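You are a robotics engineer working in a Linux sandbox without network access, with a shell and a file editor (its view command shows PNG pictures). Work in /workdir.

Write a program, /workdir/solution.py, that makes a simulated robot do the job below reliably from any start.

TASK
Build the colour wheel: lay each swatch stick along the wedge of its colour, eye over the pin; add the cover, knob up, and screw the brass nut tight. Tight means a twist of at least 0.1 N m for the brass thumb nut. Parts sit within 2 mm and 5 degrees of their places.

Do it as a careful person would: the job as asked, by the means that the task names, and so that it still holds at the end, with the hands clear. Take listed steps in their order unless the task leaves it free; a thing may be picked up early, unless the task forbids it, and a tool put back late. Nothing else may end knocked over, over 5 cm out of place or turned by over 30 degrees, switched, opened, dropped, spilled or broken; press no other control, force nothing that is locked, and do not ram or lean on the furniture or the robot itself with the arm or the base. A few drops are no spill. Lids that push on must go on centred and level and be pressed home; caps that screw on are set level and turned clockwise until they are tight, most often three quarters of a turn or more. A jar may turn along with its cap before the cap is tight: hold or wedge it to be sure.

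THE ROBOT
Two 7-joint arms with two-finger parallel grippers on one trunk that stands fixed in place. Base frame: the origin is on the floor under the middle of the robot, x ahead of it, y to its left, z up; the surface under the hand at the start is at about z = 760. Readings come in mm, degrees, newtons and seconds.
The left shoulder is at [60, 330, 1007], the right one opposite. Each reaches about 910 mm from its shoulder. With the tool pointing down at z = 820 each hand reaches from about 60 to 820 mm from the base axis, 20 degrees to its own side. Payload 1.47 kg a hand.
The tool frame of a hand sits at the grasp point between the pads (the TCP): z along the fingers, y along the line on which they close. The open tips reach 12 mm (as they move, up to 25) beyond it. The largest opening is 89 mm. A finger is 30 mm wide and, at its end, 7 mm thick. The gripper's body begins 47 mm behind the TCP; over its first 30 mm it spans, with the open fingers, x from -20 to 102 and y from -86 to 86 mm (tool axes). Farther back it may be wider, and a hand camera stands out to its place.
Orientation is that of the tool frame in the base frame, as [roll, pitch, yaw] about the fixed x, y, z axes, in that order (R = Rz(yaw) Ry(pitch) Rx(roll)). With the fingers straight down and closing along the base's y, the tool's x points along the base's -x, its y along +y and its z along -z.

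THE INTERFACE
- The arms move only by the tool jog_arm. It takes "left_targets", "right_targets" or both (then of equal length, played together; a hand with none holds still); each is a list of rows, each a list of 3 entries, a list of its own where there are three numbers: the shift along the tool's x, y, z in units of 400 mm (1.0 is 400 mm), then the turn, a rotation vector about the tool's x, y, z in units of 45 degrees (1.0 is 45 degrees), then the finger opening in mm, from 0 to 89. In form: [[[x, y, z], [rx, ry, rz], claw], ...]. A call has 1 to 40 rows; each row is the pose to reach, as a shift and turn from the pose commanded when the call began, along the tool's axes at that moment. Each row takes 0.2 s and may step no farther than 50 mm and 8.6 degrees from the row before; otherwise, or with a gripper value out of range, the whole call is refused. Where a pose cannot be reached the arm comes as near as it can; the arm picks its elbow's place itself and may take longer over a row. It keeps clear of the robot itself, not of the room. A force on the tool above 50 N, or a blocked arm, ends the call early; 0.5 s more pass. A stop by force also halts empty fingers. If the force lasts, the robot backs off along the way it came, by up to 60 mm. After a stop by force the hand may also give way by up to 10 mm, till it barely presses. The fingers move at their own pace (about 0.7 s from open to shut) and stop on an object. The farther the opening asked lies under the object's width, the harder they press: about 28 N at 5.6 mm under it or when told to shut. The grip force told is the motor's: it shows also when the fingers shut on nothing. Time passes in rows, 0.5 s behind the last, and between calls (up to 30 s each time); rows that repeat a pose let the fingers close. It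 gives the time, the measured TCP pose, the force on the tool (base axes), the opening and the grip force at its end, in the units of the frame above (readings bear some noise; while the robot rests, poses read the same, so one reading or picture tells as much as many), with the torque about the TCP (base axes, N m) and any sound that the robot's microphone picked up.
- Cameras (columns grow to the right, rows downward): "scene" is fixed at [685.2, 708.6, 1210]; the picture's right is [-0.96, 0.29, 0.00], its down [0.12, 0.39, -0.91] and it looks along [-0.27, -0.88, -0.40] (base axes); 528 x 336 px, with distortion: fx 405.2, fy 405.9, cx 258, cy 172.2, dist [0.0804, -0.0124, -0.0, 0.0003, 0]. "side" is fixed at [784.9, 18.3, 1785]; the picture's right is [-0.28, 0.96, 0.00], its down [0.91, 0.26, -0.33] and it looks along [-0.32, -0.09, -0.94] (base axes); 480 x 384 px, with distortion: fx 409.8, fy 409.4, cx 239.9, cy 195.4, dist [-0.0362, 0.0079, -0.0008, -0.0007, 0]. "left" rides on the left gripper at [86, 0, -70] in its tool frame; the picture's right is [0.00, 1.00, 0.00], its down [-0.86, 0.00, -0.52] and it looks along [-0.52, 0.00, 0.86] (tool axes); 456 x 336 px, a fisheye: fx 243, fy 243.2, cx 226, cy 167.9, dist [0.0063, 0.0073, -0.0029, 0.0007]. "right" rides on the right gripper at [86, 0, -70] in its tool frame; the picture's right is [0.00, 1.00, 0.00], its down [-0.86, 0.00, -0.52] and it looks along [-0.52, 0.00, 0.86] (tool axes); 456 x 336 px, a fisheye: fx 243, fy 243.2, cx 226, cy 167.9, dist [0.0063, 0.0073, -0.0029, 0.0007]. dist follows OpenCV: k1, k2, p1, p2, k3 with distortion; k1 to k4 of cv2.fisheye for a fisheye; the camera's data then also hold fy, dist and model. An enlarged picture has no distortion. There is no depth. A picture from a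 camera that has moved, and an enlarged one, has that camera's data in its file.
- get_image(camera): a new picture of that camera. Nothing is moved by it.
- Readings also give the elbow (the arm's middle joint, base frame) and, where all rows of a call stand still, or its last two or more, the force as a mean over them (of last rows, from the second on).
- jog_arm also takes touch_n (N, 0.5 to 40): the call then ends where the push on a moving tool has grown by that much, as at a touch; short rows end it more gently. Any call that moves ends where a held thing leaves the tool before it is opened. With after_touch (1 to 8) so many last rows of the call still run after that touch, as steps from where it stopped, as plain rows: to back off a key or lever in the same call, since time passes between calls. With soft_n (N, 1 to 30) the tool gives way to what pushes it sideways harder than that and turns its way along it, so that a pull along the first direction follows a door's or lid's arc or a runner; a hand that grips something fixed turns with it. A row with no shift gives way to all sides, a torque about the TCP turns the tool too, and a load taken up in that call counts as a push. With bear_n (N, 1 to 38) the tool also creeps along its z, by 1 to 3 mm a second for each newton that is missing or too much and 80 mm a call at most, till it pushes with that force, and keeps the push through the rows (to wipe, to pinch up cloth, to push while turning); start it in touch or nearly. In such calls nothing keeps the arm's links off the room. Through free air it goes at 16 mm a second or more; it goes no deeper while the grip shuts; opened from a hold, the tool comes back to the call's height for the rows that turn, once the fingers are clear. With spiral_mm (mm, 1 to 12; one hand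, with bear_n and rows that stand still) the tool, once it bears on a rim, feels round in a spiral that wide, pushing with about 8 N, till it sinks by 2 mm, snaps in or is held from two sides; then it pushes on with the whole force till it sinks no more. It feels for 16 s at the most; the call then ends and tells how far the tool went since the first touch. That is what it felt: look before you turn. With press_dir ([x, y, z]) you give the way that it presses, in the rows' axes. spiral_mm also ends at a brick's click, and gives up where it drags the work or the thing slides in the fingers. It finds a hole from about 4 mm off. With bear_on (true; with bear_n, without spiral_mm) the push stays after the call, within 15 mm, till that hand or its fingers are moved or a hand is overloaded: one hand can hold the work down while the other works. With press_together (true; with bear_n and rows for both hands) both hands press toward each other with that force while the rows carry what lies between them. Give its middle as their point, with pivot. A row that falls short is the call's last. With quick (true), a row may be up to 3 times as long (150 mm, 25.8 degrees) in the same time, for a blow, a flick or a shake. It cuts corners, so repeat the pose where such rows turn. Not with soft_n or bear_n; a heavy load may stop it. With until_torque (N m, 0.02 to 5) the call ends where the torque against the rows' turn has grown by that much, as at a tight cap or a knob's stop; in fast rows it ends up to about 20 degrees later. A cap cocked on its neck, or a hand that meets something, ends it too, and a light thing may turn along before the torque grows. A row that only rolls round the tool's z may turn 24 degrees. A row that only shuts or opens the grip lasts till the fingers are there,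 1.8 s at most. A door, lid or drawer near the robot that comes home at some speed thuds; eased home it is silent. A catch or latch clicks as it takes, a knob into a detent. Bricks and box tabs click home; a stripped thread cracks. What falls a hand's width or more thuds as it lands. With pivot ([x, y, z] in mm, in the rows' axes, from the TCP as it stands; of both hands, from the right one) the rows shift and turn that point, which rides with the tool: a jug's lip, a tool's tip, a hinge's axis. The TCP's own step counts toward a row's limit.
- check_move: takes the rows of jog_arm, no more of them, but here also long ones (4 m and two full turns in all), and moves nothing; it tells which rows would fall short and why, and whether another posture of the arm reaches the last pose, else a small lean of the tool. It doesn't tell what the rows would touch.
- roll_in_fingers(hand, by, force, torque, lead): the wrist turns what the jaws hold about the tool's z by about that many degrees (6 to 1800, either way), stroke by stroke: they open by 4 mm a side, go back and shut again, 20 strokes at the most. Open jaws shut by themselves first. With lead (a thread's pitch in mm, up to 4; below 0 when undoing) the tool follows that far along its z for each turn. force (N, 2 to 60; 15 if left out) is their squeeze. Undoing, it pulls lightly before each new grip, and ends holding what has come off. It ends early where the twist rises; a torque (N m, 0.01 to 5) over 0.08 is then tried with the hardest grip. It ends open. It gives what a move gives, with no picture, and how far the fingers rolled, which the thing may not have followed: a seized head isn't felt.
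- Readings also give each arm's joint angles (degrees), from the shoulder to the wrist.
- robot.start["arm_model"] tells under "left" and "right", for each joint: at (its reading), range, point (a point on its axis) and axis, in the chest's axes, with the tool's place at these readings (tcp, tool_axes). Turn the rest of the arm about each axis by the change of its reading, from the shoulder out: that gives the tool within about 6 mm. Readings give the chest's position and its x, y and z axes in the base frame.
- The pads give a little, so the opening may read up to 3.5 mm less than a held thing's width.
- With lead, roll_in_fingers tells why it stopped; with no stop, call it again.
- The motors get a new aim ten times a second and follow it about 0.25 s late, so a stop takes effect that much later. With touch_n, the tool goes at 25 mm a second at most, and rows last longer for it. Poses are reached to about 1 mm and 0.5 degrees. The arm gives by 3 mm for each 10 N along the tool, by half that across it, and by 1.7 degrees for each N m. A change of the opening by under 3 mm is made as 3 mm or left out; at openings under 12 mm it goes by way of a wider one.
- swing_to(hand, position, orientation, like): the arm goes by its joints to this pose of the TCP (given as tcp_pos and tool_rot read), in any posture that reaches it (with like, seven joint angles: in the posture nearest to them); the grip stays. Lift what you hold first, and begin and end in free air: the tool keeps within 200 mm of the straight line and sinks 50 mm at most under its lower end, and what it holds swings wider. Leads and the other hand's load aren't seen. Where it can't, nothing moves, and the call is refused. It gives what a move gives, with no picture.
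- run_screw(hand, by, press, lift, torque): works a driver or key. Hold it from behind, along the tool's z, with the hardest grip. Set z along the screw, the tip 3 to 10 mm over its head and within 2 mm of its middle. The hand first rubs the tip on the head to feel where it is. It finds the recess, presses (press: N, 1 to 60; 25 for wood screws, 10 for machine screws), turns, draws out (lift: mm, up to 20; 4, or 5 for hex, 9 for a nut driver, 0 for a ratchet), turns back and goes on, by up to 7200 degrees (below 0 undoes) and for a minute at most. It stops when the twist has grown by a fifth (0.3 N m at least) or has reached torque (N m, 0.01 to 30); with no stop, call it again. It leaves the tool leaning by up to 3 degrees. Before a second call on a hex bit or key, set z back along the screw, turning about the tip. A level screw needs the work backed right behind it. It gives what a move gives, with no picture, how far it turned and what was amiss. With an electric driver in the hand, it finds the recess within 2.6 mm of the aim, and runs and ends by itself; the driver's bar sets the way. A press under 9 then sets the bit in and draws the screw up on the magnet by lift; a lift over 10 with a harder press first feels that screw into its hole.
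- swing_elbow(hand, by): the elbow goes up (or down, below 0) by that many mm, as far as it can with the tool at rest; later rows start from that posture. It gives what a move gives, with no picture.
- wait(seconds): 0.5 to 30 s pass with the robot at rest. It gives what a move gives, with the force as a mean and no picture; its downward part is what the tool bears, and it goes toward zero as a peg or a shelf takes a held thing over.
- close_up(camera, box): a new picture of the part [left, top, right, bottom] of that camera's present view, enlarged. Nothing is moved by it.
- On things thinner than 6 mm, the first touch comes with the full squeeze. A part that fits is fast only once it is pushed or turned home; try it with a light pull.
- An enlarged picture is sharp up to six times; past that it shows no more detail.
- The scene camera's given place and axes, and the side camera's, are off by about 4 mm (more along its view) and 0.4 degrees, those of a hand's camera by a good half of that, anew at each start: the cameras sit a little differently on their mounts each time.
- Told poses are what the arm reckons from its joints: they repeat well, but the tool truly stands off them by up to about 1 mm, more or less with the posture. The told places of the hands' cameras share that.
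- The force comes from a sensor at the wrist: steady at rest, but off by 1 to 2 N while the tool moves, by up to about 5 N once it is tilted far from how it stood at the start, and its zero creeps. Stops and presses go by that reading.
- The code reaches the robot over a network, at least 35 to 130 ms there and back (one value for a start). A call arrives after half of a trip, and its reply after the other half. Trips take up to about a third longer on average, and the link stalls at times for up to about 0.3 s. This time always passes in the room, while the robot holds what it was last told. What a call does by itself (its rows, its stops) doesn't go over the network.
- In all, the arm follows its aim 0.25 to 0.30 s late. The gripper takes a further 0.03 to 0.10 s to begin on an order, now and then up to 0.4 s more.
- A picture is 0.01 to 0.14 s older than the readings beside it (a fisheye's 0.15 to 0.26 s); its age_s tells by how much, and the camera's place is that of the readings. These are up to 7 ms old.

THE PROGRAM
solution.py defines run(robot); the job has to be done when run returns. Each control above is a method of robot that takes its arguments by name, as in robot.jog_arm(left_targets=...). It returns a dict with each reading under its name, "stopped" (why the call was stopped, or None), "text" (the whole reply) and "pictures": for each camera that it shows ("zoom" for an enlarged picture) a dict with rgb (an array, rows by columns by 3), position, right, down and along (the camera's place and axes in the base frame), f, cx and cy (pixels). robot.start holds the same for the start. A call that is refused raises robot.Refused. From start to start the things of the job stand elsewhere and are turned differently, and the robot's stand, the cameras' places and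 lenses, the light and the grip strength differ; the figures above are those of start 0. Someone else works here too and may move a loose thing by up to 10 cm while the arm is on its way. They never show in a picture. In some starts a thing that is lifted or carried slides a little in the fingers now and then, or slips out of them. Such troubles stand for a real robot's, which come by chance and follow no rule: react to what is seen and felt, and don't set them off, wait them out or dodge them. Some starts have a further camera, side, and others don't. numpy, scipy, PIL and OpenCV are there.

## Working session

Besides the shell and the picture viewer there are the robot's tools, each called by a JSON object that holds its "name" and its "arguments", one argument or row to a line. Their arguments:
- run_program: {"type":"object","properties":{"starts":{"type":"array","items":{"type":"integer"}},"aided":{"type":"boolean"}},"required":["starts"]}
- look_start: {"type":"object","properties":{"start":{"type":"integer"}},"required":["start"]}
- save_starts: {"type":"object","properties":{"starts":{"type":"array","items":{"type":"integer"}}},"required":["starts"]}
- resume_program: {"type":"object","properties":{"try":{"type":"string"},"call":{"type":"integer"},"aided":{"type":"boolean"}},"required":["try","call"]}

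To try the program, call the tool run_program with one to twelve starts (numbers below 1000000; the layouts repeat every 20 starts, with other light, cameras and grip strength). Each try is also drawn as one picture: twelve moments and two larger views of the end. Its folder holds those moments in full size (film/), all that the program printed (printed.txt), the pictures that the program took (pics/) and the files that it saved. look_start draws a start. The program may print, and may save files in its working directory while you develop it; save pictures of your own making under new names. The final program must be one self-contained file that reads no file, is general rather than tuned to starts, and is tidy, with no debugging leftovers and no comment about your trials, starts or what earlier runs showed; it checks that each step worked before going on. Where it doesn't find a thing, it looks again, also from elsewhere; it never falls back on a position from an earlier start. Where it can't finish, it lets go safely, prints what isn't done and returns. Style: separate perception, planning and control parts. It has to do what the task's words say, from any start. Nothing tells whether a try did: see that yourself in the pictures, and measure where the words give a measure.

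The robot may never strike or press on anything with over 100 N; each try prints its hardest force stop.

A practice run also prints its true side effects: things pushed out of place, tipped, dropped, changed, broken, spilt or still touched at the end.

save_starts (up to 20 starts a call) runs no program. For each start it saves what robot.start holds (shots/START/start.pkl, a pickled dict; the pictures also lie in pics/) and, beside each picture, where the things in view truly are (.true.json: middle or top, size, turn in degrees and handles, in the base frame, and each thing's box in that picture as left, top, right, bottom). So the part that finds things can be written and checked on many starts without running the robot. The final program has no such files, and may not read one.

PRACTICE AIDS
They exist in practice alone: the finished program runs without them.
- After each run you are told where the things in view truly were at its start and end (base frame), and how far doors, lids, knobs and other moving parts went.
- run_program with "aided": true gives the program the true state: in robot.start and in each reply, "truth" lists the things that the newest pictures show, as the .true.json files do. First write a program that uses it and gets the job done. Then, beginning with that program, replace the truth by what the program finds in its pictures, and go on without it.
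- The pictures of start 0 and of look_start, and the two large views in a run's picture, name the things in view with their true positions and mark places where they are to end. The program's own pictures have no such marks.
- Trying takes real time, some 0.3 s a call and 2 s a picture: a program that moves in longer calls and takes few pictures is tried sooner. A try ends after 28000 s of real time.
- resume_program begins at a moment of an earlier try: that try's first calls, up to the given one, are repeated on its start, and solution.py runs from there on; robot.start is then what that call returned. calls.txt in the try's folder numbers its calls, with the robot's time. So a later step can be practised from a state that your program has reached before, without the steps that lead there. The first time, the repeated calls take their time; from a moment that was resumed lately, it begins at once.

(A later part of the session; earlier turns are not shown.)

```bash
cd /workdir; cat src/d_*.py src/e_*.py
```

```text
# ======================================================================================
# Planning
# ======================================================================================

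SIDES = ("right", "left")
CARRY_Z = 827.0


@dataclass
class Pick:
    """A way to take a part that lies at a pose.

    The grasp is the tool's pose in the part's frame. The fingers go down open till they reach
    it or touch something; they may stop short of it by the margin.
    """
    side: str
    part: np.ndarray
    grasp: np.ndarray
    opening: float
    margin: float
    cost: float

    @property
    def tool(self):
        return self.part @ self.grasp


# ---- Reach ---------------------------------------------------------------------------

def outward(side, point):
    return heading(np.asarray(point)[:3] - SHOULDERS[side])


def nearest_side(point):
    return min(SIDES, key=lambda side: np.linalg.norm((SHOULDERS[side] - point[:3])[:2]))


def sideways(point):
    """The level direction across the nearer arm's way to a point."""
    return direction(outward(nearest_side(point), point) + 90)


def roll_of(side, tool):
    """How far the hand's camera is turned from pointing away from the shoulder."""
    wrist = apply(tool, (0, 0, -247))
    return wrap(heading(tool[:3, 1]) + 90 - outward(side, wrist))


def lean_of(tool):
    """How far the fingertips are swung toward the camera's side, from -240 to 120."""
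    return wrap(np.degrees(np.arctan2(tool[2, 0], -tool[2, 2])) + 60) - 60


def slack_of(side, tool):
    """How far the arm is from being fully stretched."""
    wrist = apply(tool, (0, 0, -247)) - SHOULDERS[side]
    along = wrist @ tool[:3, 2]
    return 645 - np.hypot(along, np.linalg.norm(wrist - along * tool[:3, 2]) - 76)


def in_reach(side, tool, roll=105, slack=8):
    return (abs(roll_of(side, tool)) <= roll
            and min(slack_of(side, tool), slack_of(side, shift(z=55) @ tool)) >= slack)


# ---- Poses and paths in free air -----------------------------------------------------

def finger_corners(tool, opening):
    tip = fingertip_reach(opening)
    return apply(tool, [(x, y, tip) for x in (-15, 15) for y in (-opening / 2 - 7.5, opening / 2 + 7.5)])


def raised_to(tool, height):
    """The tool pose lifted, where needed, till its fingertips are at this height."""
    return shift(z=max(0.0, height - finger_corners(tool, 28)[:, 2].min())) @ tool


def viewing_pose(side, point, height, lean=20.0, offset=(0, 0, 0)):
    """Tool pose with the camera over a point and off by an offset, or as near as the arm reaches."""
    yaw = outward(side, point)
    for back in range(0, 400, 10):
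        tool = tool_pose((0, 0, 0), yaw, min(lean + back / 4, max(lean, 32)))
        eye = np.asarray(point) + offset + [0, 0, height] - back * direction(yaw)
        tool[:3, 3] = eye - tool[:3, :3] @ CAMERA_MOUNT[:3, 3]
        if slack_of(side, tool) > 12:
            break
    return tool


def survey_pose(x, y, height=1180.0):
    tool = tool_pose((0, 0, 0), 0, 15)
    return shift(*((x, y, height) - tool[:3, :3] @ CAMERA_MOUNT[:3, 3])) @ tool


def parking_pose(side):
    position = (440, 560 if side == "left" else -580, 1020)
    return tool_pose(position, outward(side, position), 0)


def path_through(poses, pace, swing):
    """Poses in even steps of at most pace mm and swing degrees, from the first on through the rest."""
    path = []
    for start, end in zip(poses, poses[1:]):
        step = untwist(inverse(start) @ end)
        count = int(max(1, np.ceil(np.linalg.norm(step[:3]) / pace), np.ceil(np.linalg.norm(step[3:]) / swing)))
        path += [start @ twist(step * k / count) for k in range(1, count + 1)]
    return path


def route(side, start, target, height):
    """Waypoints up to a safe height, across without winding up the wrist, and down to the target."""
    first, last = raised_to(start, height), raised_to(target, height)
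    if abs(roll_of(side, last) - roll_of(side, first)) < 130:
        return [first, last, target]
    middle = (first[:3, 3] + last[:3, 3]) / 2
    return [first, raised_to(tool_pose(middle, outward(side, middle), 15), height), last, target]


# ---- Grasps --------------------------------------------------------------------------

def pinch(tip, yaw, lean, width):
    """Tool pose with the middle of its fingertips at a point, once they are shut on this width."""
    return tool_pose(tip, yaw, lean) @ shift(z=-fingertip_reach(width))


def round_grasp(height, yaw, lean, width):
    """Grasp of an upright round thing with the fingers' low corner at this height.

    A leaning hand takes it nearer to that corner, so as to cover more of it.
    """
    corner = flat_pose((0, 0, height), yaw) @ turn("y", -lean) @ shift(min(9.0, 0.4 * lean))
    rise = (15 - min(9.0, 0.4 * lean)) * np.sin(np.radians(lean))
    return pinch(corner[:3, 3] + [0, 0, rise], yaw, lean, width)


def crowding(tool, opening, obstacles):
    """How deep the open fingers would sink into the obstacles, which are points on their tops."""
    x, y, z = apply(inverse(tool), obstacles).T
    beside, depth = np.abs(y) - opening / 2, fingertip_reach(opening) - z
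    by_tips = depth[(np.abs(x) < 16) & (beside < 8.5)]
    by_knuckles = depth[(np.abs(x) < 17) & (beside < 25)] - 17
    return max(by_tips.max(initial=-99), by_knuckles.max(initial=-99))


def with_tries(picks, tried):
    """The picks, the best first; those like tool poses tried before count as worse."""
    for pick in picks:
        pick.cost += sum(160 for tool in tried if np.all(np.less(gap(tool, pick.tool), (10, 12))))
    return sorted(picks, key=lambda pick: pick.cost)


# ---- Sticks --------------------------------------------------------------------------

def lies_on_rails(stick):
    return tilt_of(stick) < 3 and abs(apply(stick, STICK.middle)[2] - RAIL_Z - 2) < 2


def pad_contact(grasp):
    """How wide a stick is between the pads, and how much of its edge they press below its middle.

    Pads that press only above the middle of the edge flick the stick away.
    """
    lengths = np.arange(-5.0, 72.0)
    widths = 2 * np.interp(lengths, *np.transpose(EYE_SIDE + SHAFT_SIDE + HEAD_SIDE))
    across, _, depth = apply(inverse(grasp), patch(lengths, [0], 0)).T
    below = fingertip_reach(STICK.width) - PAD_INSET - depth
    width = widths[(np.abs(across) < 17) & (below > -3)].max(initial=0)
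    pressed = (np.abs(across) < 14.5) & (widths > width - 0.8)
    return width, np.clip(below[pressed], 0, 2).sum()


def rail_grasps(stick, obstacles):
    """Grasps of the head of a stick on the rails, each as tool pose, opening, margin and cost."""
    for depth, lean, cost in ((2.0, 15, 0), (1.5, 22, 45)):
        tool = stick @ pinch((55.5, 0, -depth), 180, lean, STICK.width)
        if lies_on_rails(stick) and crowding(tool, STICK.opening, obstacles) < 0.5:
            yield tool, STICK.opening, 2.0, cost


def fallen_grasps(stick, obstacles, boards):
    """Grasps of a stick that lies anyhow, each as tool pose, opening, margin and cost.

    The fingers go as deep as they need and can. They stop short of other things, but feel for
    the table or a board.
    """
    spots = (-12, 0, 12, 20, 28, 48, 54, 60, 66)
    for spot, facing, lean in itertools.product(spots, (180, 0), range(-5, 31, 5)):
        deep = pinch(apply(stick, (spot, 0, -4.5)), heading(stick[:3, 0]) + facing, lean, STICK.width)
        width, options = pad_contact(inverse(stick) @ deep)[0], []
        for play, clearance, cost in ((13, 1.5, 0), (6, 1.5, 15), (6, 0.3, 40)):
            opening = width + play
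            by_table = (TABLE_Z - finger_corners(deep, opening)[:, 2].min()) / -deep[2, 2]
            by_ground = max(by_table, crowding(deep, opening, boards))
            by_things = crowding(deep, opening, obstacles) + clearance
            tool = deep @ shift(z=-max(0.0, by_ground, by_things))
            pressed = pad_contact(inverse(stick) @ tool)[1]
            probe = 2.5 if by_ground > max(-1.0, by_things) else 0.0
            if pressed > 0.5:
                cost += 130 + abs(lean) + 100 / (pressed + 0.5)
                options.append((shift(z=-probe) @ tool, opening, probe + 2, cost))
        if options:
            yield min(options, key=lambda option: option[-1])


def stick_picks(stick, obstacles, boards, tried):
    """The ways to take a stick, the best first."""
    def near(points):
        return points[np.all(np.abs(apply(inverse(stick), points) - STICK.middle) < (80, 45, 60), axis=1)]

    obstacles, picks = near(obstacles), []
    for grasps in (rail_grasps(stick, obstacles), fallen_grasps(stick, obstacles, near(boards))):
        picks += with_tries([Pick(side, stick, inverse(stick) @ tool, *details) for tool, *details in grasps
                             for side in SIDES if in_reach(side, tool, roll=145)], tried)
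        if picks and picks[0].cost < 100:
            break
    return sorted(picks, key=lambda pick: pick.cost)


def suits_seat(grasp):
    """Whether a hand that holds a stick like this sees its eye and keeps clear of the wheel."""
    return (grasp[0, 0] < -0.7 and lean_of(grasp) > -15 and grasp[0, 3] > 25
            and crowding(seat_of(np.eye(4), "red") @ grasp, STICK.width, WHEEL_TOP) < -0.4)


def laying_cost(pick, seat):
    tool = seat @ pick.grasp
    return pick.cost + abs(roll_of(pick.side, tool)) / 2 if in_reach(pick.side, tool, roll=100) else np.inf


def next_stick(wheel, picks, busy_side):
    """The colour to lay next and how to take it; None if no wedge of these sticks is within reach.

    The picks are listed by colour, and all suit the seat.
    """
    options = [(laying_cost(pick, seat_of(wheel, colour)) + 200 * (pick.side != busy_side), colour, pick)
               for colour in picks for pick in picks[colour]]
    cost, colour, pick = min(options, key=lambda option: option[0], default=(np.inf, None, None))
    return (colour, pick) if np.isfinite(cost) else None


def best_wheel_turn(wheel, picks):
    """The turn of the wheel that brings most wedges of these sticks within easy reach, if any."""
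    def worth(angle):
        total = 0.0
        for colour in picks:
            seats = [seat_of(wheel @ turn("z", angle + error), colour) for error in (-5, 5)]
            cost = max(min((laying_cost(pick, seat) for pick in picks[colour]), default=np.inf) for seat in seats)
            total += 1 / (1 + cost / 300)
        return total

    worths = {angle: worth(angle) for angle in range(-170, 181, 10)}
    angle = max(worths, key=lambda angle: worths[angle] * (1 - abs(angle) / 4000))
    return angle if worths[angle] > 0 else None


def can_lay(wheel, side, grasp, margin=0.0):
    """Whether this hand reaches a stick's seat once the wedge is turned toward it."""
    facing = flat_pose(wheel[:3, 3], outward(side, wheel[:3, 3]) + 180) @ shift(PIN_CIRCLE, 0, 2)
    return in_reach(side, facing @ grasp, slack=20 + margin)


# ---- The wheel -----------------------------------------------------------------------

def screwing_sides(wheel, slack=8):
    """The hands that can stand upright over the post, the nearer one first."""
    tool = tool_pose(apply(wheel, (0, 0, 50)), 0)
    return sorted((side for side in SIDES if slack_of(side, tool) >= slack), key=lambda side: -slack_of(side, tool))


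def wheel_suits(wheel, picks, margin=0.0):
    """Whether the nut can be screwed here, and each stick that can be taken laid."""
    return bool(screwing_sides(wheel, 8 + margin)) and all(
        any(can_lay(wheel, pick.side, pick.grasp, margin) for pick in ways) for ways in picks.values() if ways)


def is_clear_of(wheel, stick):
    """Whether the wheel leaves the fingers room on both sides of a stick."""
    distances = np.hypot(*apply(inverse(wheel) @ stick, [(0, 0, 0), STICK.middle, (72, 0, 0)])[:, :2].T)
    return distances.min() > HEADS_RADIUS + 5 and distances[1] > HEADS_RADIUS + 36


def free_wheel_place(wheel, room_at, suits):
    """The nearest place on the bare table that suits and that the wheel can be slid to, if any."""
    steps = patch(range(-180, 181, 5), range(-180, 181, 5), 0)
    paths = wheel[:3, 3] + steps[:, None] * np.linspace(0, 1, 12)[:, None]
    room = room_at(paths)
    steps = steps[(room.min(axis=1) >= WHEEL_RADIUS + 1) & (room[:, -1] >= WHEEL_RADIUS + 3)]
    costs = np.linalg.norm(steps, axis=1) - np.minimum(room_at(wheel[:3, 3] + steps), 90)
    return next((shift(*step) @ wheel for step in steps[np.argsort(costs)] if suits(shift(*step) @ wheel)), None)


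def wheel_pick(wheel, target, lowest, width):
    """How to take the wheel by its post, with the fingers above the given height over its plate."""
    angle = wrap(heading(target[:3, 0]) - heading(wheel[:3, 0]))
    for lean in range(0, 41, 5):
        for side in sorted(SIDES, key=lambda side: side != nearest_side(wheel[:3, 3])):
            yaw = outward(side, wheel[:3, 3]) - angle / 2 - heading(wheel[:3, 0])
            grasp = round_grasp(lowest, yaw, lean, width)
            if all(in_reach(side, pose @ grasp, slack=4) for pose in (wheel, target)):
                return Pick(side, wheel, grasp, width + 16, 3.0, lean)
    return None


# ---- The cover and the nut -----------------------------------------------------------

def round_picks(kind, part, obstacles, room_at, tried):
    """All ways to take the cover by its knob or the nut by its rim, the best first.

    Below the level of the boards, the fingers may meet one, unless the table is seen to be bare there.
    """
    obstacles = obstacles[np.linalg.norm(obstacles - apply(part, kind.middle), axis=1) < 80]
    on_table = lowest_point(kind, part) < BOARD_Z - 4 and not 6 < min(tilt_of(part), 180 - tilt_of(part)) < 80
    part = part @ turn("z", heading(part[2, :2]))
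    poses = [part, part @ NUT_FLIP] if kind is NUT and tilt_of(part) > 45 else [part]
    picks = []
    for pose, yaw, lean in itertools.product(poses, range(0, 360, 10), range(0, 96 if kind is NUT else 56, 5)):
        posture = pose @ tool_pose((0, 0, 0), yaw, lean)
        if not -6 < lean_of(posture) < 56 or abs(posture[2, 1]) > 0.35:
            continue
        options = []
        for cost, grip in round_grips(kind, lean):
            tool = pose @ turn("z", yaw) @ grip
            corners = finger_corners(tool, kind.opening)
            if corners[:, 2].min() > TABLE_Z + 1 and crowding(tool, kind.opening, obstacles) < -0.5:
                clear = corners[:, 2].min() > BOARD_Z + 0.5 or (on_table and has_room(corners, room_at))
                options.append((cost + (0 if clear else 100), tool))
                if clear:
                    break
        if options:
            cost, tool = min(options, key=lambda option: option[0])
            grasp = inverse(part) @ tool
            cost += max(lean_of(grasp), -3 * lean_of(grasp)) + abs(lean_of(tool)) / 4 + 40 * abs(tool[2, 1])
            picks += [Pick(side, part, grasp, kind.opening, 2.5, cost + abs(roll_of(side, tool)) / 8)
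                      for side in SIDES if in_reach(side, tool, roll=130)]
    return with_tries(picks, tried)


@functools.lru_cache(maxsize=None)
def round_grips(kind, lean):
    """Grasps of the cover's knob or the nut's rim by a leaning hand, each with its cost, the best first.

    The pads touch the nut along two lines beside its axis; the more they miss of these, the worse.
    """
    if kind is COVER:
        return [(0.0, round_grasp(COVER_DISC + 1.2, 0, lean, kind.width))]
    sine, cosine = np.sin(np.radians(lean)), np.cos(np.radians(lean))
    line, grips = np.arange(-6.0, 6.5), []
    for across, depth in itertools.product((0, 4, 8, 11), np.arange(4.5, -4.0, -1.0)):
        missed = np.sum((np.abs(line * sine - across) > 13.5) | (depth + line * cosine < 0.5 + 0.5 * sine))
        if missed <= 8:
            grip = pinch(kind.middle, 0, lean, kind.width) @ shift(across, 0, depth)
            grips.append((2 * missed + abs(across - 0.2 * min(lean, 90 - lean)) / 2 + 4.5 - depth, grip))
    return sorted(grips, key=lambda grip: grip[0])


def lowest_point(kind, part):
    tilt = np.radians(tilt_of(part))
    return apply(part, kind.middle)[2] - kind.middle[2] * abs(np.cos(tilt)) - kind.radius * np.sin(tilt)


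def has_room(corners, room_at):
    """Whether the table is bare under both fingers."""
    shares = np.linspace(0, 1, 7)[:, None]
    return all(room_at(corners[k] + shares * (corners[k + 2] - corners[k])).min() >= 4 for k in (0, 1))


def post_target(pick, seat):
    """The pose on the seat to which the hand can bring a round part; None if it cannot."""
    target = flat_pose(seat[:3, 3], outward(pick.side, seat[:3, 3]) - heading(pick.grasp[:3, 1]) - 90)
    reached = -1 < lean_of(pick.grasp) < 56 and in_reach(pick.side, shift(z=20) @ target @ pick.grasp)
    return target if reached else None


def upright_on(seat, part):
    """The part's pose on a seat's axis, reached with the least turning."""
    return seat @ turn("z", heading((inverse(seat) @ part)[:3, 0]))


# ---- Setting things aside ------------------------------------------------------------

def aside_pose(kind, pick, takers, wheel, room_at):
    """Tool pose that sets a part on the bare table, where one of the takers can take it from above.

    Where the hand cannot lean far enough to hold it level, it is left to tip over by itself.
    A nut that is upside down is stood on its rim, facing across the taker's way.
    """
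    lean = lean_of(pick.grasp)
    new_lean, rolls = (-20, (85, -85)) if lean < -60 else (np.clip(lean, 0, 45), (0, 40, -40, 80, -80))
    grasp = turned_about(np.eye(4), kind.middle, make_pose(rotation=Rotation.from_rotvec(
        (new_lean - lean) * pick.grasp[:3, 1], degrees=True).as_matrix())) @ pick.grasp
    places = patch(range(400, 860, 15), range(-760, 600, 15), TABLE_Z - kind.underside)
    clearance = kind.radius + 22
    free = (room_at(places) >= clearance) & (np.linalg.norm(places - wheel[:3, 3], axis=1) > HEADS_RADIUS + clearance)
    distances = np.linalg.norm(places - pick.part[:3, 3], axis=1) + np.linalg.norm(places - wheel[:3, 3], axis=1)
    for place in places[free][np.argsort(distances[free])]:
        for taker, roll in itertools.product(takers, rolls):
            yaw = outward(taker, place) + roll
            if not in_reach(taker, pinch(place - 24 * direction(yaw), yaw, 0, kind.width), slack=25):
                continue
            for part_yaw in [yaw + 180] if kind is STICK else [yaw - heading(grasp[:3, 1]) - 90]:
                tool = flat_pose(place, part_yaw) @ shift(-kind.middle[0]) @ grasp
                if in_reach(pick.side, tool, roll=115, slack=20):
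                    return tool
    return None


# ======================================================================================
# Control
# ======================================================================================

class Setback(Exception):
    """A step went wrong; a fresh look at the table may show how to go on."""


class Arm:
    """One arm with its gripper and its camera."""
    EASY_JOINTS = [0, 20, 0, 100, 0, 60, 0]

    def __init__(self, robot, side):
        self.robot, self.side = robot, side
        self.lens = robot.start["pictures"][side]
        self.mount, self.calibrated = CAMERA_MOUNT, False
        self.opening = 89.0
        self.read(robot.start)

    def read(self, reply):
        def reading(name):
            return np.array(reply[f"{self.side}_{name}"], float)

        rotation = Rotation.from_euler("xyz", reading("tool_rot"), degrees=True).as_matrix()
        self.pose = make_pose(reading("tcp_pos"), rotation)
        self.width, self.joints = float(reading("width")), reading("joint angles")
        self.force, self.torque = reading("wrist_force"), reading("ft_torque")
        return reply

    @property
    def fingertips(self):
        return apply(self.pose, (0, 0, fingertip_reach(self.width)))

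    # ---- Moving ----------------------------------------------------------------------

    def rows(self, poses):
        steps = (untwist(inverse(self.pose) @ pose) for pose in poses)
        return {f"{self.side}_targets": [[(step[:3] / 400).tolist(), (step[3:] / 45).tolist(), self.opening]
                                         for step in steps]}

    def move(self, *targets, opening=None, pace=40.0, swing=7.5, rest=2, **options):
        """Goes through the targets in straight lines; gives why the move was cut short, or None."""
        if opening is not None:
            self.opening = float(opening)
        path = path_through([self.pose, *targets], pace, swing)
        path += path[-1:] * rest
        while path:
            reply = self.read(self.robot.jog_arm(**self.rows(path[:40]), **options))
            if reply["stopped"]:
                return reply["stopped"]
            if np.any(np.greater(gap(self.pose, path[:40][-1]), (6, 4))):
                return "the pose is out of reach"
            path = path[40:] and path_through([self.pose, path[40]], pace, swing) + path[41:]
        return None

    def go(self, *targets, **options):
        """A move through free air, which nothing should stop."""
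        stopped = self.move(*targets, **options)
        if stopped:
            raise Setback(f"the {self.side} arm was stopped: {stopped}")

    def travel(self, target, height=850.0, **options):
        self.go(*route(self.side, self.pose, target, height), **options)

    def lower(self, *targets, force):
        """Goes slowly toward the last target till it touches; gives how far above it the hand stopped."""
        self.move(*targets, pace=4.0, rest=1, touch_n=force)
        return self.pose[2, 3] - targets[-1][2, 3]

    def set_fingers(self, opening):
        self.move(self.pose, opening=opening, rest=3)

    def roll(self, angle, **options):
        """Turns what lies between the fingers, stroke by stroke."""
        self.read(self.robot.roll_in_fingers(hand=self.side, by=float(angle), force=15, **options))
        self.opening = self.width

    def centre_wrist(self):
        self.move(self.pose @ turn("z", -self.joints[6] / 2), self.pose @ turn("z", -self.joints[6]), swing=15)

    def is_wound_up(self):
        """Whether the joints have drifted toward the ends of their ranges."""
        return np.abs(self.joints[[0, 2, 4]]).max() > 125 or self.joints[1] < -15

    def unwind(self, target):
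        """Goes to the target, high in free air, with the joints in the middle of their ranges."""
        orientation = Rotation.from_matrix(target[:3, :3]).as_euler("xyz", degrees=True)
        joints = [outward(self.side, target[:3, 3]), *self.EASY_JOINTS[1:]]
        self.read(self.robot.swing_to(hand=self.side, position=target[:3, 3].tolist(),
                                      orientation=orientation.tolist(), like=joints))

    def park(self):
        """Goes out of the other arm's way, and unwinds the joints if they need it."""
        home = parking_pose(self.side)
        if gap(self.pose, home)[0] > 10 and not self.is_wound_up():
            self.move(*route(self.side, self.pose, home, 900))
        if gap(self.pose, home)[0] > 10 or self.is_wound_up():
            self.move(raised_to(self.pose, 910))
            if self.fingertips[2] < 880:
                raise Setback(f"the {self.side} arm cannot rise")
            self.unwind(home)

    # ---- Looking ---------------------------------------------------------------------

    def picture(self, box):
        return self.robot.close_up(camera=self.side, box=[int(edge) for edge in box])["pictures"]["zoom"]

    def look_wide(self):
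        return View(self.picture((96, 0, 356, 205)), self.pose, self.mount, self.width)

    def look(self, point, radius):
        """An enlarged view of what lies within a radius round a point."""
        local = apply(inverse(self.pose @ self.mount), point)
        off_axis = np.arctan2(np.hypot(*local[:2]), local[2])
        middle = (self.lens["cx"], self.lens["cy"]) + self.lens["f"] * off_axis * unit(local[:2])
        half = np.clip(self.lens["f"] * np.arctan(radius / np.linalg.norm(local)), 30, 140)
        middle = np.clip(middle, half, np.array(self.lens["rgb"].shape[1::-1]) - half)
        return View(self.picture((*(middle - half), *(middle + half))), self.pose, self.mount, self.width)

    def calibrate(self):
        """Measures the camera's mount against the fingers, with the table behind them."""
        self.set_fingers(50)
        mount, support = calibrate_mount(self.picture((146, 165, 306, 275)), self.width)
        if support > 0.6:
            self.mount, self.calibrated = mount, True
```

```bash
cd /workdir; sed -n 1,330p src/f_*.py
```

```text
# ======================================================================================
# The job
# ======================================================================================

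@dataclass(eq=False)
class LooseStick:
    """A stick that is not yet in its place, with the colours that its head has shown."""
    pose: np.ndarray
    shades: list = field(default_factory=list)

    @property
    def middle(self):
        return apply(self.pose, STICK.middle)

    def note_colour(self, view, pose):
        shade = head_colour(view, pose)
        if shade is not None:
            self.shades.append(shade)


class Scene:
    """What is known about the table and how far the work has come."""

    def __init__(self):
        self.wide_views, self.close_views = [], []
        self.wheel, self.first_heading, self.slid = None, None, np.zeros(3)
        self.sticks, self.rail_places = [], []
        self.laid, self.cover_on, self.nut_on, self.tight = set(), False, False, False
        self.handled = set()

    def missing(self):
        return [colour for colour in COLOURS if colour not in self.laid]

    def undone(self):
        steps = [(f"the {colour} stick is not laid", colour in self.laid) for colour in COLOURS]
        steps += [("the cover is not on", self.cover_on), ("the nut is not tight", self.tight)]
        return [text for text, done in steps if not done]

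    def see_wheel(self, view):
        """Updates the wheel's pose from a close view."""
        fit = fit_wheel(view, self.wheel) or find_wheel(view)
        if not fit or gap(fit.pose, self.wheel)[0] > 25:
            raise Setback("the wheel is not where it was")
        self.wheel = fit.pose
        return fit.pose

    def list_sticks(self):
        """Lists the loose sticks that the views show, those seen best first."""
        seats = [seat_of(self.wheel, colour) for colour in self.laid]
        sightings = [(fit, view) for view in self.wide_views + self.close_views for fit in find_sticks(view, seats)]
        self.sticks = []
        for fit, view in sorted(sightings, key=lambda sighting: -sighting[0].support):
            stick = next((stick for stick in self.sticks if same_stick(fit.pose, stick.pose)), LooseStick(fit.pose))
            stick.note_colour(view, fit.pose)
            if stick.shades and stick not in self.sticks:
                self.sticks.append(stick)

    def named_sticks(self):
        """The loose sticks by colour, and how sure each name is."""
        if not self.sticks:
            return {}, {}
        named = name_sticks([stick.shades for stick in self.sticks], self.missing())
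        return ({colour: self.sticks[index] for colour, (index, _) in named.items()},
                {colour: margin for colour, (_, margin) in named.items()})

    def is_stray(self, stick):
        """Whether a stick lies elsewhere than where one was laid out."""
        places = self.rail_places or [stick.pose]
        return not lies_on_rails(stick.pose) or all(max(gap(stick.pose, place)) > 5 for place in places)

    def is_on_wheel(self, points):
        return np.hypot(*apply(inverse(self.wheel), points).reshape(-1, 3)[:, :2].T).min() < HEADS_RADIUS

    def obstacles(self, but):
        """Points on the tops of the things that are known, but for one."""
        clouds = [apply(self.wheel, WHEEL_TOP)]
        clouds += [apply(seat_of(self.wheel, colour), STICK_TOP) for colour in self.laid]
        clouds += [apply(stick.pose, STICK_TOP) for stick in self.sticks if stick is not but]
        clouds += [apply(place, RAILS_TOP) for place in self.rail_places]
        if self.cover_on and but is not COVER:
            clouds.append(apply(self.wheel @ shift(z=STICK_THICKNESS), COVER_TOP))
        return np.vstack(clouds)

    def boards(self):
        """Points on the boards that carry the rails."""
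        return np.vstack([np.empty((0, 3)), *(apply(place, BOARD_TOP) for place in self.rail_places)])

    def room(self, vacated=()):
        return TableMap(self.wide_views).room(vacated)


class Job:
    """Looks, plans and acts, step by step; after a setback it takes stock and goes on from there."""
    SURVEYS = ({"left": [(660, 300), (660, 30)], "right": [(660, -200), (660, -480)]},
               {"left": [(560, 400), (560, 100), (730, 100), (730, 400)],
                "right": [(730, -450), (710, -150), (560, -150), (560, -450)]})
    PATIENCE = 6
    SURE_NAME = 45.0

    def __init__(self, robot):
        self.robot, self.scene = robot, Scene()
        self.arms = {side: Arm(robot, side) for side in SIDES}
        self.arm = self.arms["right"]
        self.way_back, self.last_seen, self.tried = None, None, []
        self.left_facing = np.zeros(3)
        self.stalled = 0

    def run(self):
        fewest = len(self.scene.undone())
        while self.scene.undone() and self.stalled < self.PATIENCE:
            self.attempt(self.prepare, self.take_stock, self.clear_wheel, self.lay_sticks,
                         self.add_cover, self.add_nut, self.screw_nut, self.slide_wheel_back)
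            self.attempt(self.let_go)
            left = len(self.scene.undone())
            self.stalled, fewest = (0, left) if left < fewest else (self.stalled + 1, fewest)
        self.attempt(self.arm.park)

    def attempt(self, *steps):
        try:
            for step in steps:
                step()
        except (Setback, self.robot.Refused) as setback:
            print(f"Setback: {setback}.")

    # ---- Hands -----------------------------------------------------------------------

    def prepare(self):
        """Brings the arms into an easy posture and measures their cameras' mounts."""
        if self.scene.wheel is None:
            for arm in self.arms.values():
                arm.unwind(parking_pose(arm.side))
        for side, x in itertools.product(SIDES, (820, 760, 680)):
            if not self.arms[side].calibrated:
                self.use(side).travel(viewing_pose(side, (x, SHOULDERS[side][1], TABLE_Z), 300, lean=35))
                self.arm.calibrate()

    def use(self, side):
        """Takes up one arm, which is empty, and puts the other out of its way."""
        if self.arm.side != side or self.arm.is_wound_up():
            self.arm.park()
        self.arm = self.arms[side]
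        return self.arm

    def let_go(self):
        """Puts what the hand holds back where it was taken, opens the fingers and lifts the hand."""
        arm, way_back, self.way_back = self.arm, self.way_back, None
        if way_back is not None:
            arm.set_fingers(arm.opening)
            above = shift(z=15) @ way_back
            if arm.width > 4 and not arm.move(*route(arm.side, arm.pose, above, CARRY_Z), pace=25):
                arm.lower(way_back, force=6)
            self.last_seen = np.r_[arm.fingertips[:2], BOARD_Z]
        if arm.opening < arm.width + 4:
            arm.set_fingers(min(arm.width + 12, 89))
        arm.move(raised_to(arm.pose, 870))

    # ---- Looking ---------------------------------------------------------------------

    def take_stock(self):
        """Finds the wheel, sees what is in place on it and lists the loose sticks."""
        scene = self.scene
        scene.wide_views, scene.close_views = [], []
        self.survey(self.SURVEYS[0])
        wheels = [fit for fit in map(find_wheel, scene.wide_views) if fit]
        if not wheels:
            self.survey(self.SURVEYS[1])
            wheels = [fit for fit in map(find_wheel, scene.wide_views) if fit]
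        if not wheels:
            raise Setback("the wheel is not in sight")
        scene.wheel = max(wheels, key=lambda fit: fit.support * fit.count).pose
        if scene.first_heading is None:
            scene.first_heading = heading(scene.wheel[:3, 0])
        if scene.handled:
            scene.close_views += self.inspect_wheel()
        if self.last_seen is not None:
            scene.close_views.append(self.look_at(self.last_seen, 110, 240, self.change_of_view()))
        if scene.missing() and not self.count_sticks():
            self.search_further()
            self.count_sticks()

    def change_of_view(self):
        """An offset for the camera that differs each time the work has not come on."""
        return 25 * min(self.stalled, 1) * direction(137.0 * self.stalled)

    def survey(self, places):
        for side in sorted(SIDES, key=lambda side: side != self.arm.side):
            for place in places[side]:
                self.use(side).travel(survey_pose(*(place + self.change_of_view()[:2])), opening=89)
                self.scene.wide_views.append(self.arm.look_wide())

    def search_further(self):
        """Looks over the table from more places, and closely all round where a thing was lost."""
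        self.survey(self.SURVEYS[1])
        if self.last_seen is not None:
            for step in 80 * direction(np.arange(0, 360, 72) + 30.0 * self.stalled):
                self.scene.close_views.append(self.look_at(self.last_seen + step, 110, 240))

    def look_at(self, point, radius, height, offset=(0, 0, 0), side=None):
        arm = self.use(side or nearest_side(point))
        arm.travel(viewing_pose(arm.side, point, height, 25, offset), opening=89, height=860)
        return arm.look(point, radius)

    def inspect_wheel(self):
        """Looks at the wheel from two sides and notes what is in place on it; gives the views."""
        scene, views, laid = self.scene, [], set()
        centre = scene.wheel[:3, 3]
        heights = {COVER: None, NUT: None}
        for across in (-30, 30):
            view = self.look_at(centre, 100, 230, across * sideways(centre) + self.change_of_view())
            wheel = scene.see_wheel(view)
            for kind in scene.handled & set(heights):
                heights[kind] = heights[kind] or height_on_post(view, wheel, kind)
            laid |= {colour for colour in COLOURS if is_seated(view, wheel, colour, bool(heights[COVER]))}
            views.append(view)
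        scene.nut_on = scene.cover_on and bool(heights[NUT])
        if not scene.nut_on:
            scene.cover_on = bool(heights[COVER]) and heights[COVER] < STICK_THICKNESS + 2
            scene.laid = laid - misnamed(views, scene.wheel, laid)
        return views

    def count_sticks(self):
        """Lists the loose sticks and measures those that have strayed; gives whether all are there."""
        scene = self.scene
        scene.list_sticks()
        sighted, scene.sticks = scene.sticks, []
        for stick in sighted:
            if len(scene.sticks) < len(scene.missing()) and (not scene.is_stray(stick) or self.measure_stick(stick)):
                if not any(same_stick(stick.pose, other.pose) for other in scene.sticks):
                    scene.sticks.append(stick)
        if not scene.handled:
            scene.rail_places = [stick.pose for stick in scene.sticks if lies_on_rails(stick.pose)]
        return len(scene.sticks) == len(scene.missing())

    def measure_stick(self, stick, side=None):
        """Measures a stick's pose and colour from both its sides; gives whether it is there."""
        views = [self.look_at(stick.middle, 62, 200, across * levelled(stick.pose)[:3, 1], side)
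                 for across in (-55, 55)]
        fit = locate_stick(views, stick.pose)
        if fit:
            stick.pose = settled(fit.pose)
            for view in views:
                stick.note_colour(view, fit.pose)
        return bool(fit)

    def find_round(self, kind):
        """Finds the cover or the nut, looking again as far as needed, and measures how it lies."""
        scene, known = self.scene, []
        for look_again in (lambda: None, self.take_stock, self.search_further):
            look_again()
            views = [view for view in scene.wide_views + scene.close_views if view not in known]
            places = sorted((place for view in views for place in round_candidates(view, kind)),
                            key=lambda place: -place[0])
            known, visited = known + views, []
            for _, middle in places:
                if len(visited) < 4 and all(np.linalg.norm(middle - other) > 15 for other in visited):
                    visited.append(middle)
                    fit = self.measure_round(kind, middle)
                    if fit:
                        on_rim = kind is NUT and abs(fit.pose[2, 2]) < 0.5
                        return fit.pose @ NUT_FLIP if on_rim and fit.pose[:3, 2] @ self.left_facing < 0 else fit.pose
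        raise Setback(f"the {kind.name} is not in sight")

    def measure_round(self, kind, middle):
        views = []
        for across in (-45, 45):
            views.append(self.look_at(middle, kind.radius + 22, 215, across * sideways(middle)))
            fit = fit_round(views, kind, middle)
            if not fit:
                return None
        return fit

    # ---- Taking and setting down -----------------------------------------------------

    @contextlib.contextmanager
    def trying(self, pick):
        """Keeps a pick in mind if it ends in a setback, so that another is tried next time."""
        self.tried.append(pick.tool)
        yield
        self.tried.pop()

    def hover(self, pick):
        with self.trying(pick):
            self.use(pick.side).travel(shift(z=45) @ pick.tool, opening=pick.opening, height=CARRY_Z + 10)

    def take(self, kind, pick):
        """From above a part, shuts the fingers on it and lifts it; gives its pose in the hand."""
        arm = self.arm
        self.scene.handled.add(kind)
        self.last_seen = apply(pick.part, kind.middle)
        with self.trying(pick):
            if arm.lower(shift(z=30) @ pick.tool, pick.tool, force=4) > pick.margin:
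                raise Setback(f"the fingers met something beside the {kind.name}")
            self.way_back = arm.pose
            arm.set_fingers(0)
            self.check_grip(kind)
            arm.go(raised_to(arm.pose, CARRY_Z), pace=15, rest=0)
            self.check_grip(kind)
        return inverse(self.way_back) @ pick.part

    def check_grip(self, kind):
        if not kind.least_width < self.arm.width < kind.width + 3:
            raise Setback(f"the {kind.name} is not in the fingers")

    def carry(self, tool):
        self.arm.travel(raised_to(tool, CARRY_Z), height=CARRY_Z, pace=30)

    def line_up(self, kind, held, seat_on, clearance):
        """Steers the held part over its seat; gives the tool pose that seats it and its pose in the hand."""
        arm = self.arm
        for _ in range(6):
            self.check_grip(kind)
            part = arm.pose @ held
            view = arm.look(apply(part, (14, 0, 0)), 44) if kind is STICK else arm.look(part[:3, 3], 62)
            wheel = self.scene.see_wheel(view)
            fit = fit_held(view, kind, held)
            if not fit:
                raise Setback(f"the {kind.name} cannot be made out in the fingers")
            held = inverse(arm.pose) @ fit.pose
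            seated = seat_on(wheel, fit.pose) @ inverse(held)
            hover = shift(z=clearance) @ seated
            if not in_reach(arm.side, seated, roll=125, slack=0) or tilt_of(seated @ turn("x", 180)) > 63:
                raise Setback(f"the {kind.name} has shifted too far in the fingers")
            distance, angle = gap(arm.pose @ held, hover @ held)
            if distance < 1.0 and angle < 1.5:
                return seated, held
            arm.go(shift(z=max(0.0, arm.pose[2, 3] - hover[2, 3])) @ hover, hover, pace=15)
        raise Setback(f"the {kind.name} does not settle over its place")
```

```bash
cd /workdir; sed -n 331,640p src/f_*.py
```

```text
    def release(self, opening):
        self.arm.set_fingers(opening)
        self.way_back, self.last_seen = None, self.arm.fingertips
        self.arm.go(shift(z=48) @ self.arm.pose, pace=15)

    def put_aside(self, kind, picks, takers):
        """Sets a part on the bare table, where it is out of the way and easy to take."""
        room_at = self.scene.room()
        plans = ((pick, aside_pose(kind, pick, takers, self.scene.wheel, room_at)) for pick in picks[:10])
        pick, tool = next(((pick, tool) for pick, tool in plans if tool is not None), (None, None))
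        if pick is None:
            raise Setback(f"no hand can take the {kind.name} from where it lies")
        self.hover(pick)
        self.left_facing = (tool @ self.take(kind, pick))[:3, 2]
        self.carry(tool)
        self.arm.lower(shift(z=-2) @ tool, force=4)
        self.release(pick.opening)
        self.take_stock()

    # ---- The wheel -------------------------------------------------------------------

    def move_wheel(self, target):
        """Takes the wheel by its post, or by the nut on it, and sets it down as asked."""
        scene = self.scene
        width = NUT.width if scene.nut_on else 6.0
        pick = wheel_pick(levelled(scene.wheel), target, NUT_SEAT + 1.5 if scene.cover_on else 11.5, width)
        if not pick:
            raise Setback("the wheel is out of reach")
        self.hover(pick)
        arm = self.arm
        wheel = levelled(scene.see_wheel(arm.look(scene.wheel[:3, 3], 75)))
        if arm.lower(shift(z=30) @ wheel @ pick.grasp, wheel @ pick.grasp, force=5) > pick.margin:
            raise Setback("the fingers met something beside the post")
        arm.set_fingers(0)
        if abs(arm.width - width) > 3:
            raise Setback("the post is not in the fingers")
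        motion = flat_pose((*target[:2, 3], wheel[2, 3]), heading(target[:3, 0])) @ inverse(wheel)
        start, end, lift = arm.pose, motion @ arm.pose, shift(z=0 if scene.nut_on else 5)
        arm.go(lift @ start, lift @ start, lift @ end, lift @ end, end, pace=4, swing=6)
        arm.set_fingers(pick.opening)
        arm.go(shift(z=55) @ arm.pose)
        scene.wheel = motion @ wheel
        scene.slid += scene.wheel[:3, 3] - wheel[:3, 3]
        scene.see_wheel(arm.look(scene.wheel[:3, 3], 75))

    def turn_wheel(self, angle):
        self.move_wheel(levelled(self.scene.wheel) @ turn("z", np.clip(angle, -170, 170)))

    def bring_wheel(self, suits):
        """Slides the wheel to the nearest free place that suits; gives whether there was one."""
        self.take_stock()
        scene = self.scene
        vacated = [(scene.wheel[:3, 3], WHEEL_RADIUS + 11)]
        vacated += [(apply(seat_of(scene.wheel, colour), (u, 0, 0)), 17) for colour in scene.laid for u in (52, 66)]
        target = free_wheel_place(levelled(scene.wheel), scene.room(vacated), suits)
        if target is not None:
            self.move_wheel(target)
        return target is not None

    def bring_post_in_reach(self):
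        if not (screwing_sides(self.scene.wheel, 4) or self.bring_wheel(lambda wheel: screwing_sides(wheel, 16))):
            raise Setback("there is no place for the wheel within reach")

    def slide_wheel_back(self):
        """Undoes the slides of the wheel; till the nut is tight, only if the post stays within reach."""
        scene = self.scene
        home = shift(*-scene.slid) @ scene.wheel
        if np.linalg.norm(scene.slid) > 35 and (scene.tight or screwing_sides(home)):
            self.bring_wheel(lambda wheel: gap(wheel, home)[0] < 25 and (scene.tight or screwing_sides(wheel)))

    def clear_wheel(self):
        """Takes off a nut or cover that lies on the wheel while sticks are not in their places."""
        scene = self.scene
        for kind, top in ((NUT, disc(NUT_RADIUS, 0)), (COVER, COVER_TOP)):
            if scene.missing() and kind in scene.handled:
                part = self.find_round(kind)
                if scene.is_on_wheel(apply(part, top)):
                    self.put_aside(kind, self.round_picks(kind, part), screwing_sides(scene.wheel) or SIDES)

    # ---- The sticks ------------------------------------------------------------------

    def lay_sticks(self):
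        """Lays all sticks, leaves the wheel turned as it stood and checks the lot."""
        scene = self.scene
        if scene.cover_on and not scene.missing():
            return
        for _ in range(3 * len(scene.missing()) + 4):
            if scene.missing():
                self.work_on_sticks()
        if scene.missing():
            raise Setback("the sticks do not get laid")
        self.slide_wheel_back()
        self.bring_post_in_reach()
        for _ in range(3):
            angle = wrap(scene.first_heading - heading(scene.wheel[:3, 0]))
            if abs(angle) > 10:
                self.turn_wheel(angle)
        self.inspect_wheel()
        if scene.missing():
            raise Setback("a stick has come out of its place")

    def work_on_sticks(self):
        """Takes the next step with the sticks: lays one, moves one aside or moves the wheel."""
        scene = self.scene
        sticks, _ = scene.named_sticks()
        if not sticks:
            raise Setback("a stick is not in sight")
        for colour, stick in sticks.items():
            if is_at_seat(stick.pose, seat_of(scene.wheel, colour)):
                scene.sticks.remove(stick)
                return scene.laid.add(colour)
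        in_the_way = {colour: stick for colour, stick in sticks.items()
                      if scene.is_stray(stick) and scene.is_on_wheel(apply(stick.pose, STICK_TOP))}
        picks = {colour: stick_picks(stick.pose, scene.obstacles(but=stick), scene.boards(), self.tried)
                 for colour, stick in (in_the_way or sticks).items()}
        fitting = {colour: [pick for pick in ways if pick.cost < ways[0].cost + 50 and suits_seat(pick.grasp)]
                   for colour, ways in picks.items()}
        choice = next_stick(scene.wheel, fitting, self.arm.side) if len(in_the_way) < 2 else None
        if choice:
            self.lay_stick(*choice)
        elif in_the_way or not self.present_wedges(fitting, sticks):
            ways = sorted(sum(picks.values(), []), key=lambda pick: pick.cost - 10 * pick.tool[2, 3])
            if (ways and ways[0].cost < 190) or not self.make_room([sticks[colour] for colour in picks]):
                self.put_aside(STICK, ways, [nearest_side(scene.wheel[:3, 3])])

    def make_room(self, sticks):
        """Slides the wheel away from a stick that has fallen beside it; gives whether it did."""
        scene = self.scene
        for stick in sticks:
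            if apply(stick.pose, STICK_TOP)[:, 2].min() < RAIL_Z and not is_clear_of(scene.wheel, stick.pose):
                if self.bring_wheel(lambda wheel: is_clear_of(wheel, stick.pose) and screwing_sides(wheel)):
                    self.take_stock()
                    return True
        return False

    def present_wedges(self, picks, sticks):
        """Slides or turns the wheel so that more sticks can be laid; gives whether it could."""
        scene = self.scene
        waiting = {colour: ways for colour, ways in picks.items() if not scene.is_stray(sticks[colour])}
        if not wheel_suits(scene.wheel, waiting) and self.bring_wheel(lambda wheel: wheel_suits(wheel, waiting, 12)):
            return True
        angle = best_wheel_turn(levelled(scene.wheel), picks)
        if angle is not None:
            self.turn_wheel(angle)
        return angle is not None

    def reach_for_stick(self, colour, pick):
        """Brings the hand over a stick and makes sure of it; gives the corrected pick, or None to plan anew."""
        scene = self.scene
        stick = scene.named_sticks()[0][colour]
        if not scene.is_stray(stick):
            self.hover(pick)
            view = self.arm.look(stick.middle, 56)
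            fit = fit_stick([view], stick.pose)
            if fit and fit.support > 0.78 and lies_on_rails(fit.pose) and max(gap(fit.pose, pick.part)) < 8:
                stick.note_colour(view, fit.pose)
                sticks, margins = scene.named_sticks()
                if sticks.get(colour) is stick and margins[colour] > self.SURE_NAME:
                    return replace(pick, part=fit.pose)
        if not self.measure_stick(stick, pick.side):
            raise Setback("a stick is not where it was")
        if scene.named_sticks()[0].get(colour) is not stick or max(gap(stick.pose, pick.part)) > 3:
            return None
        pick = replace(pick, part=stick.pose)
        self.hover(pick)
        return pick

    def lay_stick(self, colour, pick):
        scene = self.scene
        pick = self.reach_for_stick(colour, pick)
        if not pick:
            return
        arm, held = self.arm, self.take(STICK, pick)
        self.carry(seat_of(scene.wheel, colour) @ inverse(held))
        for _ in range(3):
            seated, held = self.line_up(STICK, held, lambda wheel, part: seat_of(wheel, colour), clearance=10.5)
            arm.lower(shift(z=10) @ seated, shift(z=-0.5) @ seated, force=4)
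            view = arm.look(apply(arm.pose @ held, (14, 0, 0)), 44)
            if is_seated(view, scene.see_wheel(view), colour):
                break
            arm.go(shift(z=16) @ seated, pace=10)
        else:
            raise Setback(f"the {colour} stick does not go over its pin")
        self.release(min(arm.width + 13, STICK.opening))
        view = arm.look(apply(seat_of(scene.wheel, colour), (22, 0, 0)), 58)
        if not is_seated(view, scene.see_wheel(view), colour):
            raise Setback(f"the {colour} stick did not stay in its place")
        scene.sticks.remove(scene.named_sticks()[0][colour])
        scene.laid.add(colour)

    # ---- The cover and the nut -------------------------------------------------------

    def round_picks(self, kind, part):
        room_at = self.scene.room([(apply(part, kind.middle), kind.radius + 4)])
        return round_picks(kind, part, self.scene.obstacles(but=kind), room_at, self.tried)

    def choose_round_pick(self, kind, part, height):
        """A way to take the cover or the nut to the post; where there is none, the part is moved first."""
        scene = self.scene
        for _ in range(4):
            if scene.missing() or (kind is NUT and not scene.cover_on):
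                raise Setback(f"the wheel is not ready for the {kind.name}")
            picks = self.round_picks(kind, part)
            for pick in picks:
                target = post_target(pick, levelled(scene.wheel) @ shift(z=height))
                if target is not None:
                    return pick, target
            self.put_aside(kind, picks, screwing_sides(scene.wheel, 4))
            part = self.find_round(kind)
        raise Setback(f"no hand can bring the {kind.name} to the wheel")

    def fetch_round(self, kind, part, height):
        """Takes the cover or the nut and brings it over the post; gives its pose in the hand."""
        pick, target = self.choose_round_pick(kind, part, height)
        self.hover(pick)
        view = self.arm.look(apply(pick.part, kind.middle), kind.radius + 12)
        fit = fit_part(kind.edges, [view], pick.part, (4, 4, 1, 1, 1, 0.01))
        if fit.support < 0.5:
            raise Setback(f"the {kind.name} is not where it was")
        held = self.take(kind, replace(pick, part=fit.pose))
        self.carry(shift(z=POST_HEIGHT + 5 - height) @ target @ inverse(held))
        return held

    def set_on_post(self, kind, height, clearance, force, short):
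        """Lowers the cover or the nut onto the post; gives the height at which it is then seen, if level."""
        self.bring_post_in_reach()
        part = self.find_round(kind)
        if kind is NUT and post_height(self.scene.wheel, part) is not None:
            return post_height(self.scene.wheel, part)
        held, arm = self.fetch_round(kind, part, height), self.arm
        for _ in range(3):
            seated, held = self.line_up(
                kind, held, lambda wheel, part: upright_on(wheel @ shift(z=height), part), clearance)
            if arm.lower(shift(z=clearance - 1) @ seated, shift(z=-1) @ seated, force=force) < short:
                self.release(kind.opening)
                return self.see_on_post(kind)
            arm.go(shift(z=clearance + 1) @ seated, pace=10)
        raise Setback(f"the {kind.name} does not go on the post")

    def see_on_post(self, kind):
        view = self.arm.look(self.scene.wheel[:3, 3], 70)
        return height_on_post(view, self.scene.see_wheel(view), kind)

    def add_cover(self):
        if not self.scene.cover_on:
            height = self.set_on_post(COVER, STICK_THICKNESS, clearance=32, force=7, short=18)
            if height is None or height > STICK_THICKNESS + 2:
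                raise Setback("the cover does not lie on the sticks")
            self.scene.cover_on = True

    def add_nut(self):
        if not self.scene.nut_on:
            if self.set_on_post(NUT, NUT_START, clearance=8, force=4, short=4) is None:
                raise Setback("the nut does not sit on the post")
            self.scene.nut_on = True

    def screw_nut(self):
        """Runs the nut down and tightens it, till the twist and its height both show that it is home."""
        self.bring_post_in_reach()
        scene, twists = self.scene, [0.0]
        for _ in range(8):
            arm = self.use((screwing_sides(scene.wheel, 0) or SIDES)[0])
            yaw = outward(arm.side, scene.wheel[:3, 3]) - heading(scene.wheel[:3, 0])
            arm.travel(levelled(scene.wheel) @ round_grasp(66, yaw, 0, NUT.width), opening=NUT.opening, height=835)
            height = self.see_on_post(NUT)
            if height is None:
                raise Setback("the nut is not on the post")
            firm = twists[-1] >= FIRM_TWIST or min(twists[-2:]) >= LEAST_TWIST
            if firm and height < NUT_SEAT + 1.3:
                scene.tight = True
                return
            tool = levelled(scene.wheel) @ round_grasp(max(height, NUT_SEAT) + 3, yaw, 0, NUT.width)
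            if arm.lower(shift(z=20) @ tool, tool, force=5) > 3:
                raise Setback("the fingers met something beside the nut")
            if firm:
                arm.roll(-400, lead=-NUT_PITCH)
                arm.set_fingers(NUT.opening)
                raise Setback("the nut has jammed short of its seat")
            if twists[-1] < 0.04:
                turns = (max(height, NUT_SEAT) - NUT_SEAT) / NUT_PITCH
                arm.roll(min(1080, 360 * turns + 250), lead=NUT_PITCH, torque=FIRM_TWIST)
            twists.append(self.twist_nut())
        raise Setback("the nut does not come tight")

    def twist_nut(self):
        """Turns the nut on in small steps, by one stroke at most; gives the twist that it bore."""
        arm, twists = self.arm, [0.0, 0.0]
        arm.set_fingers(NUT.opening)
        arm.centre_wrist()
        unloaded = arm.torque[2]
        arm.set_fingers(0)
        self.check_grip(NUT)
        while len(twists) < 18 and np.mean(twists[-3:]) < FIRM_TWIST + 0.01:
            arm.go(arm.pose @ turn("z", 3), rest=0)
            twists.append(arm.torque[2] - unloaded)
        arm.set_fingers(NUT.opening)
        return np.convolve(twists, np.ones(3) / 3, "valid").max()


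def run(robot):
    job = Job(robot)
    job.run()
    for text in job.scene.undone():
        print(f"Not done: {text}.")
```

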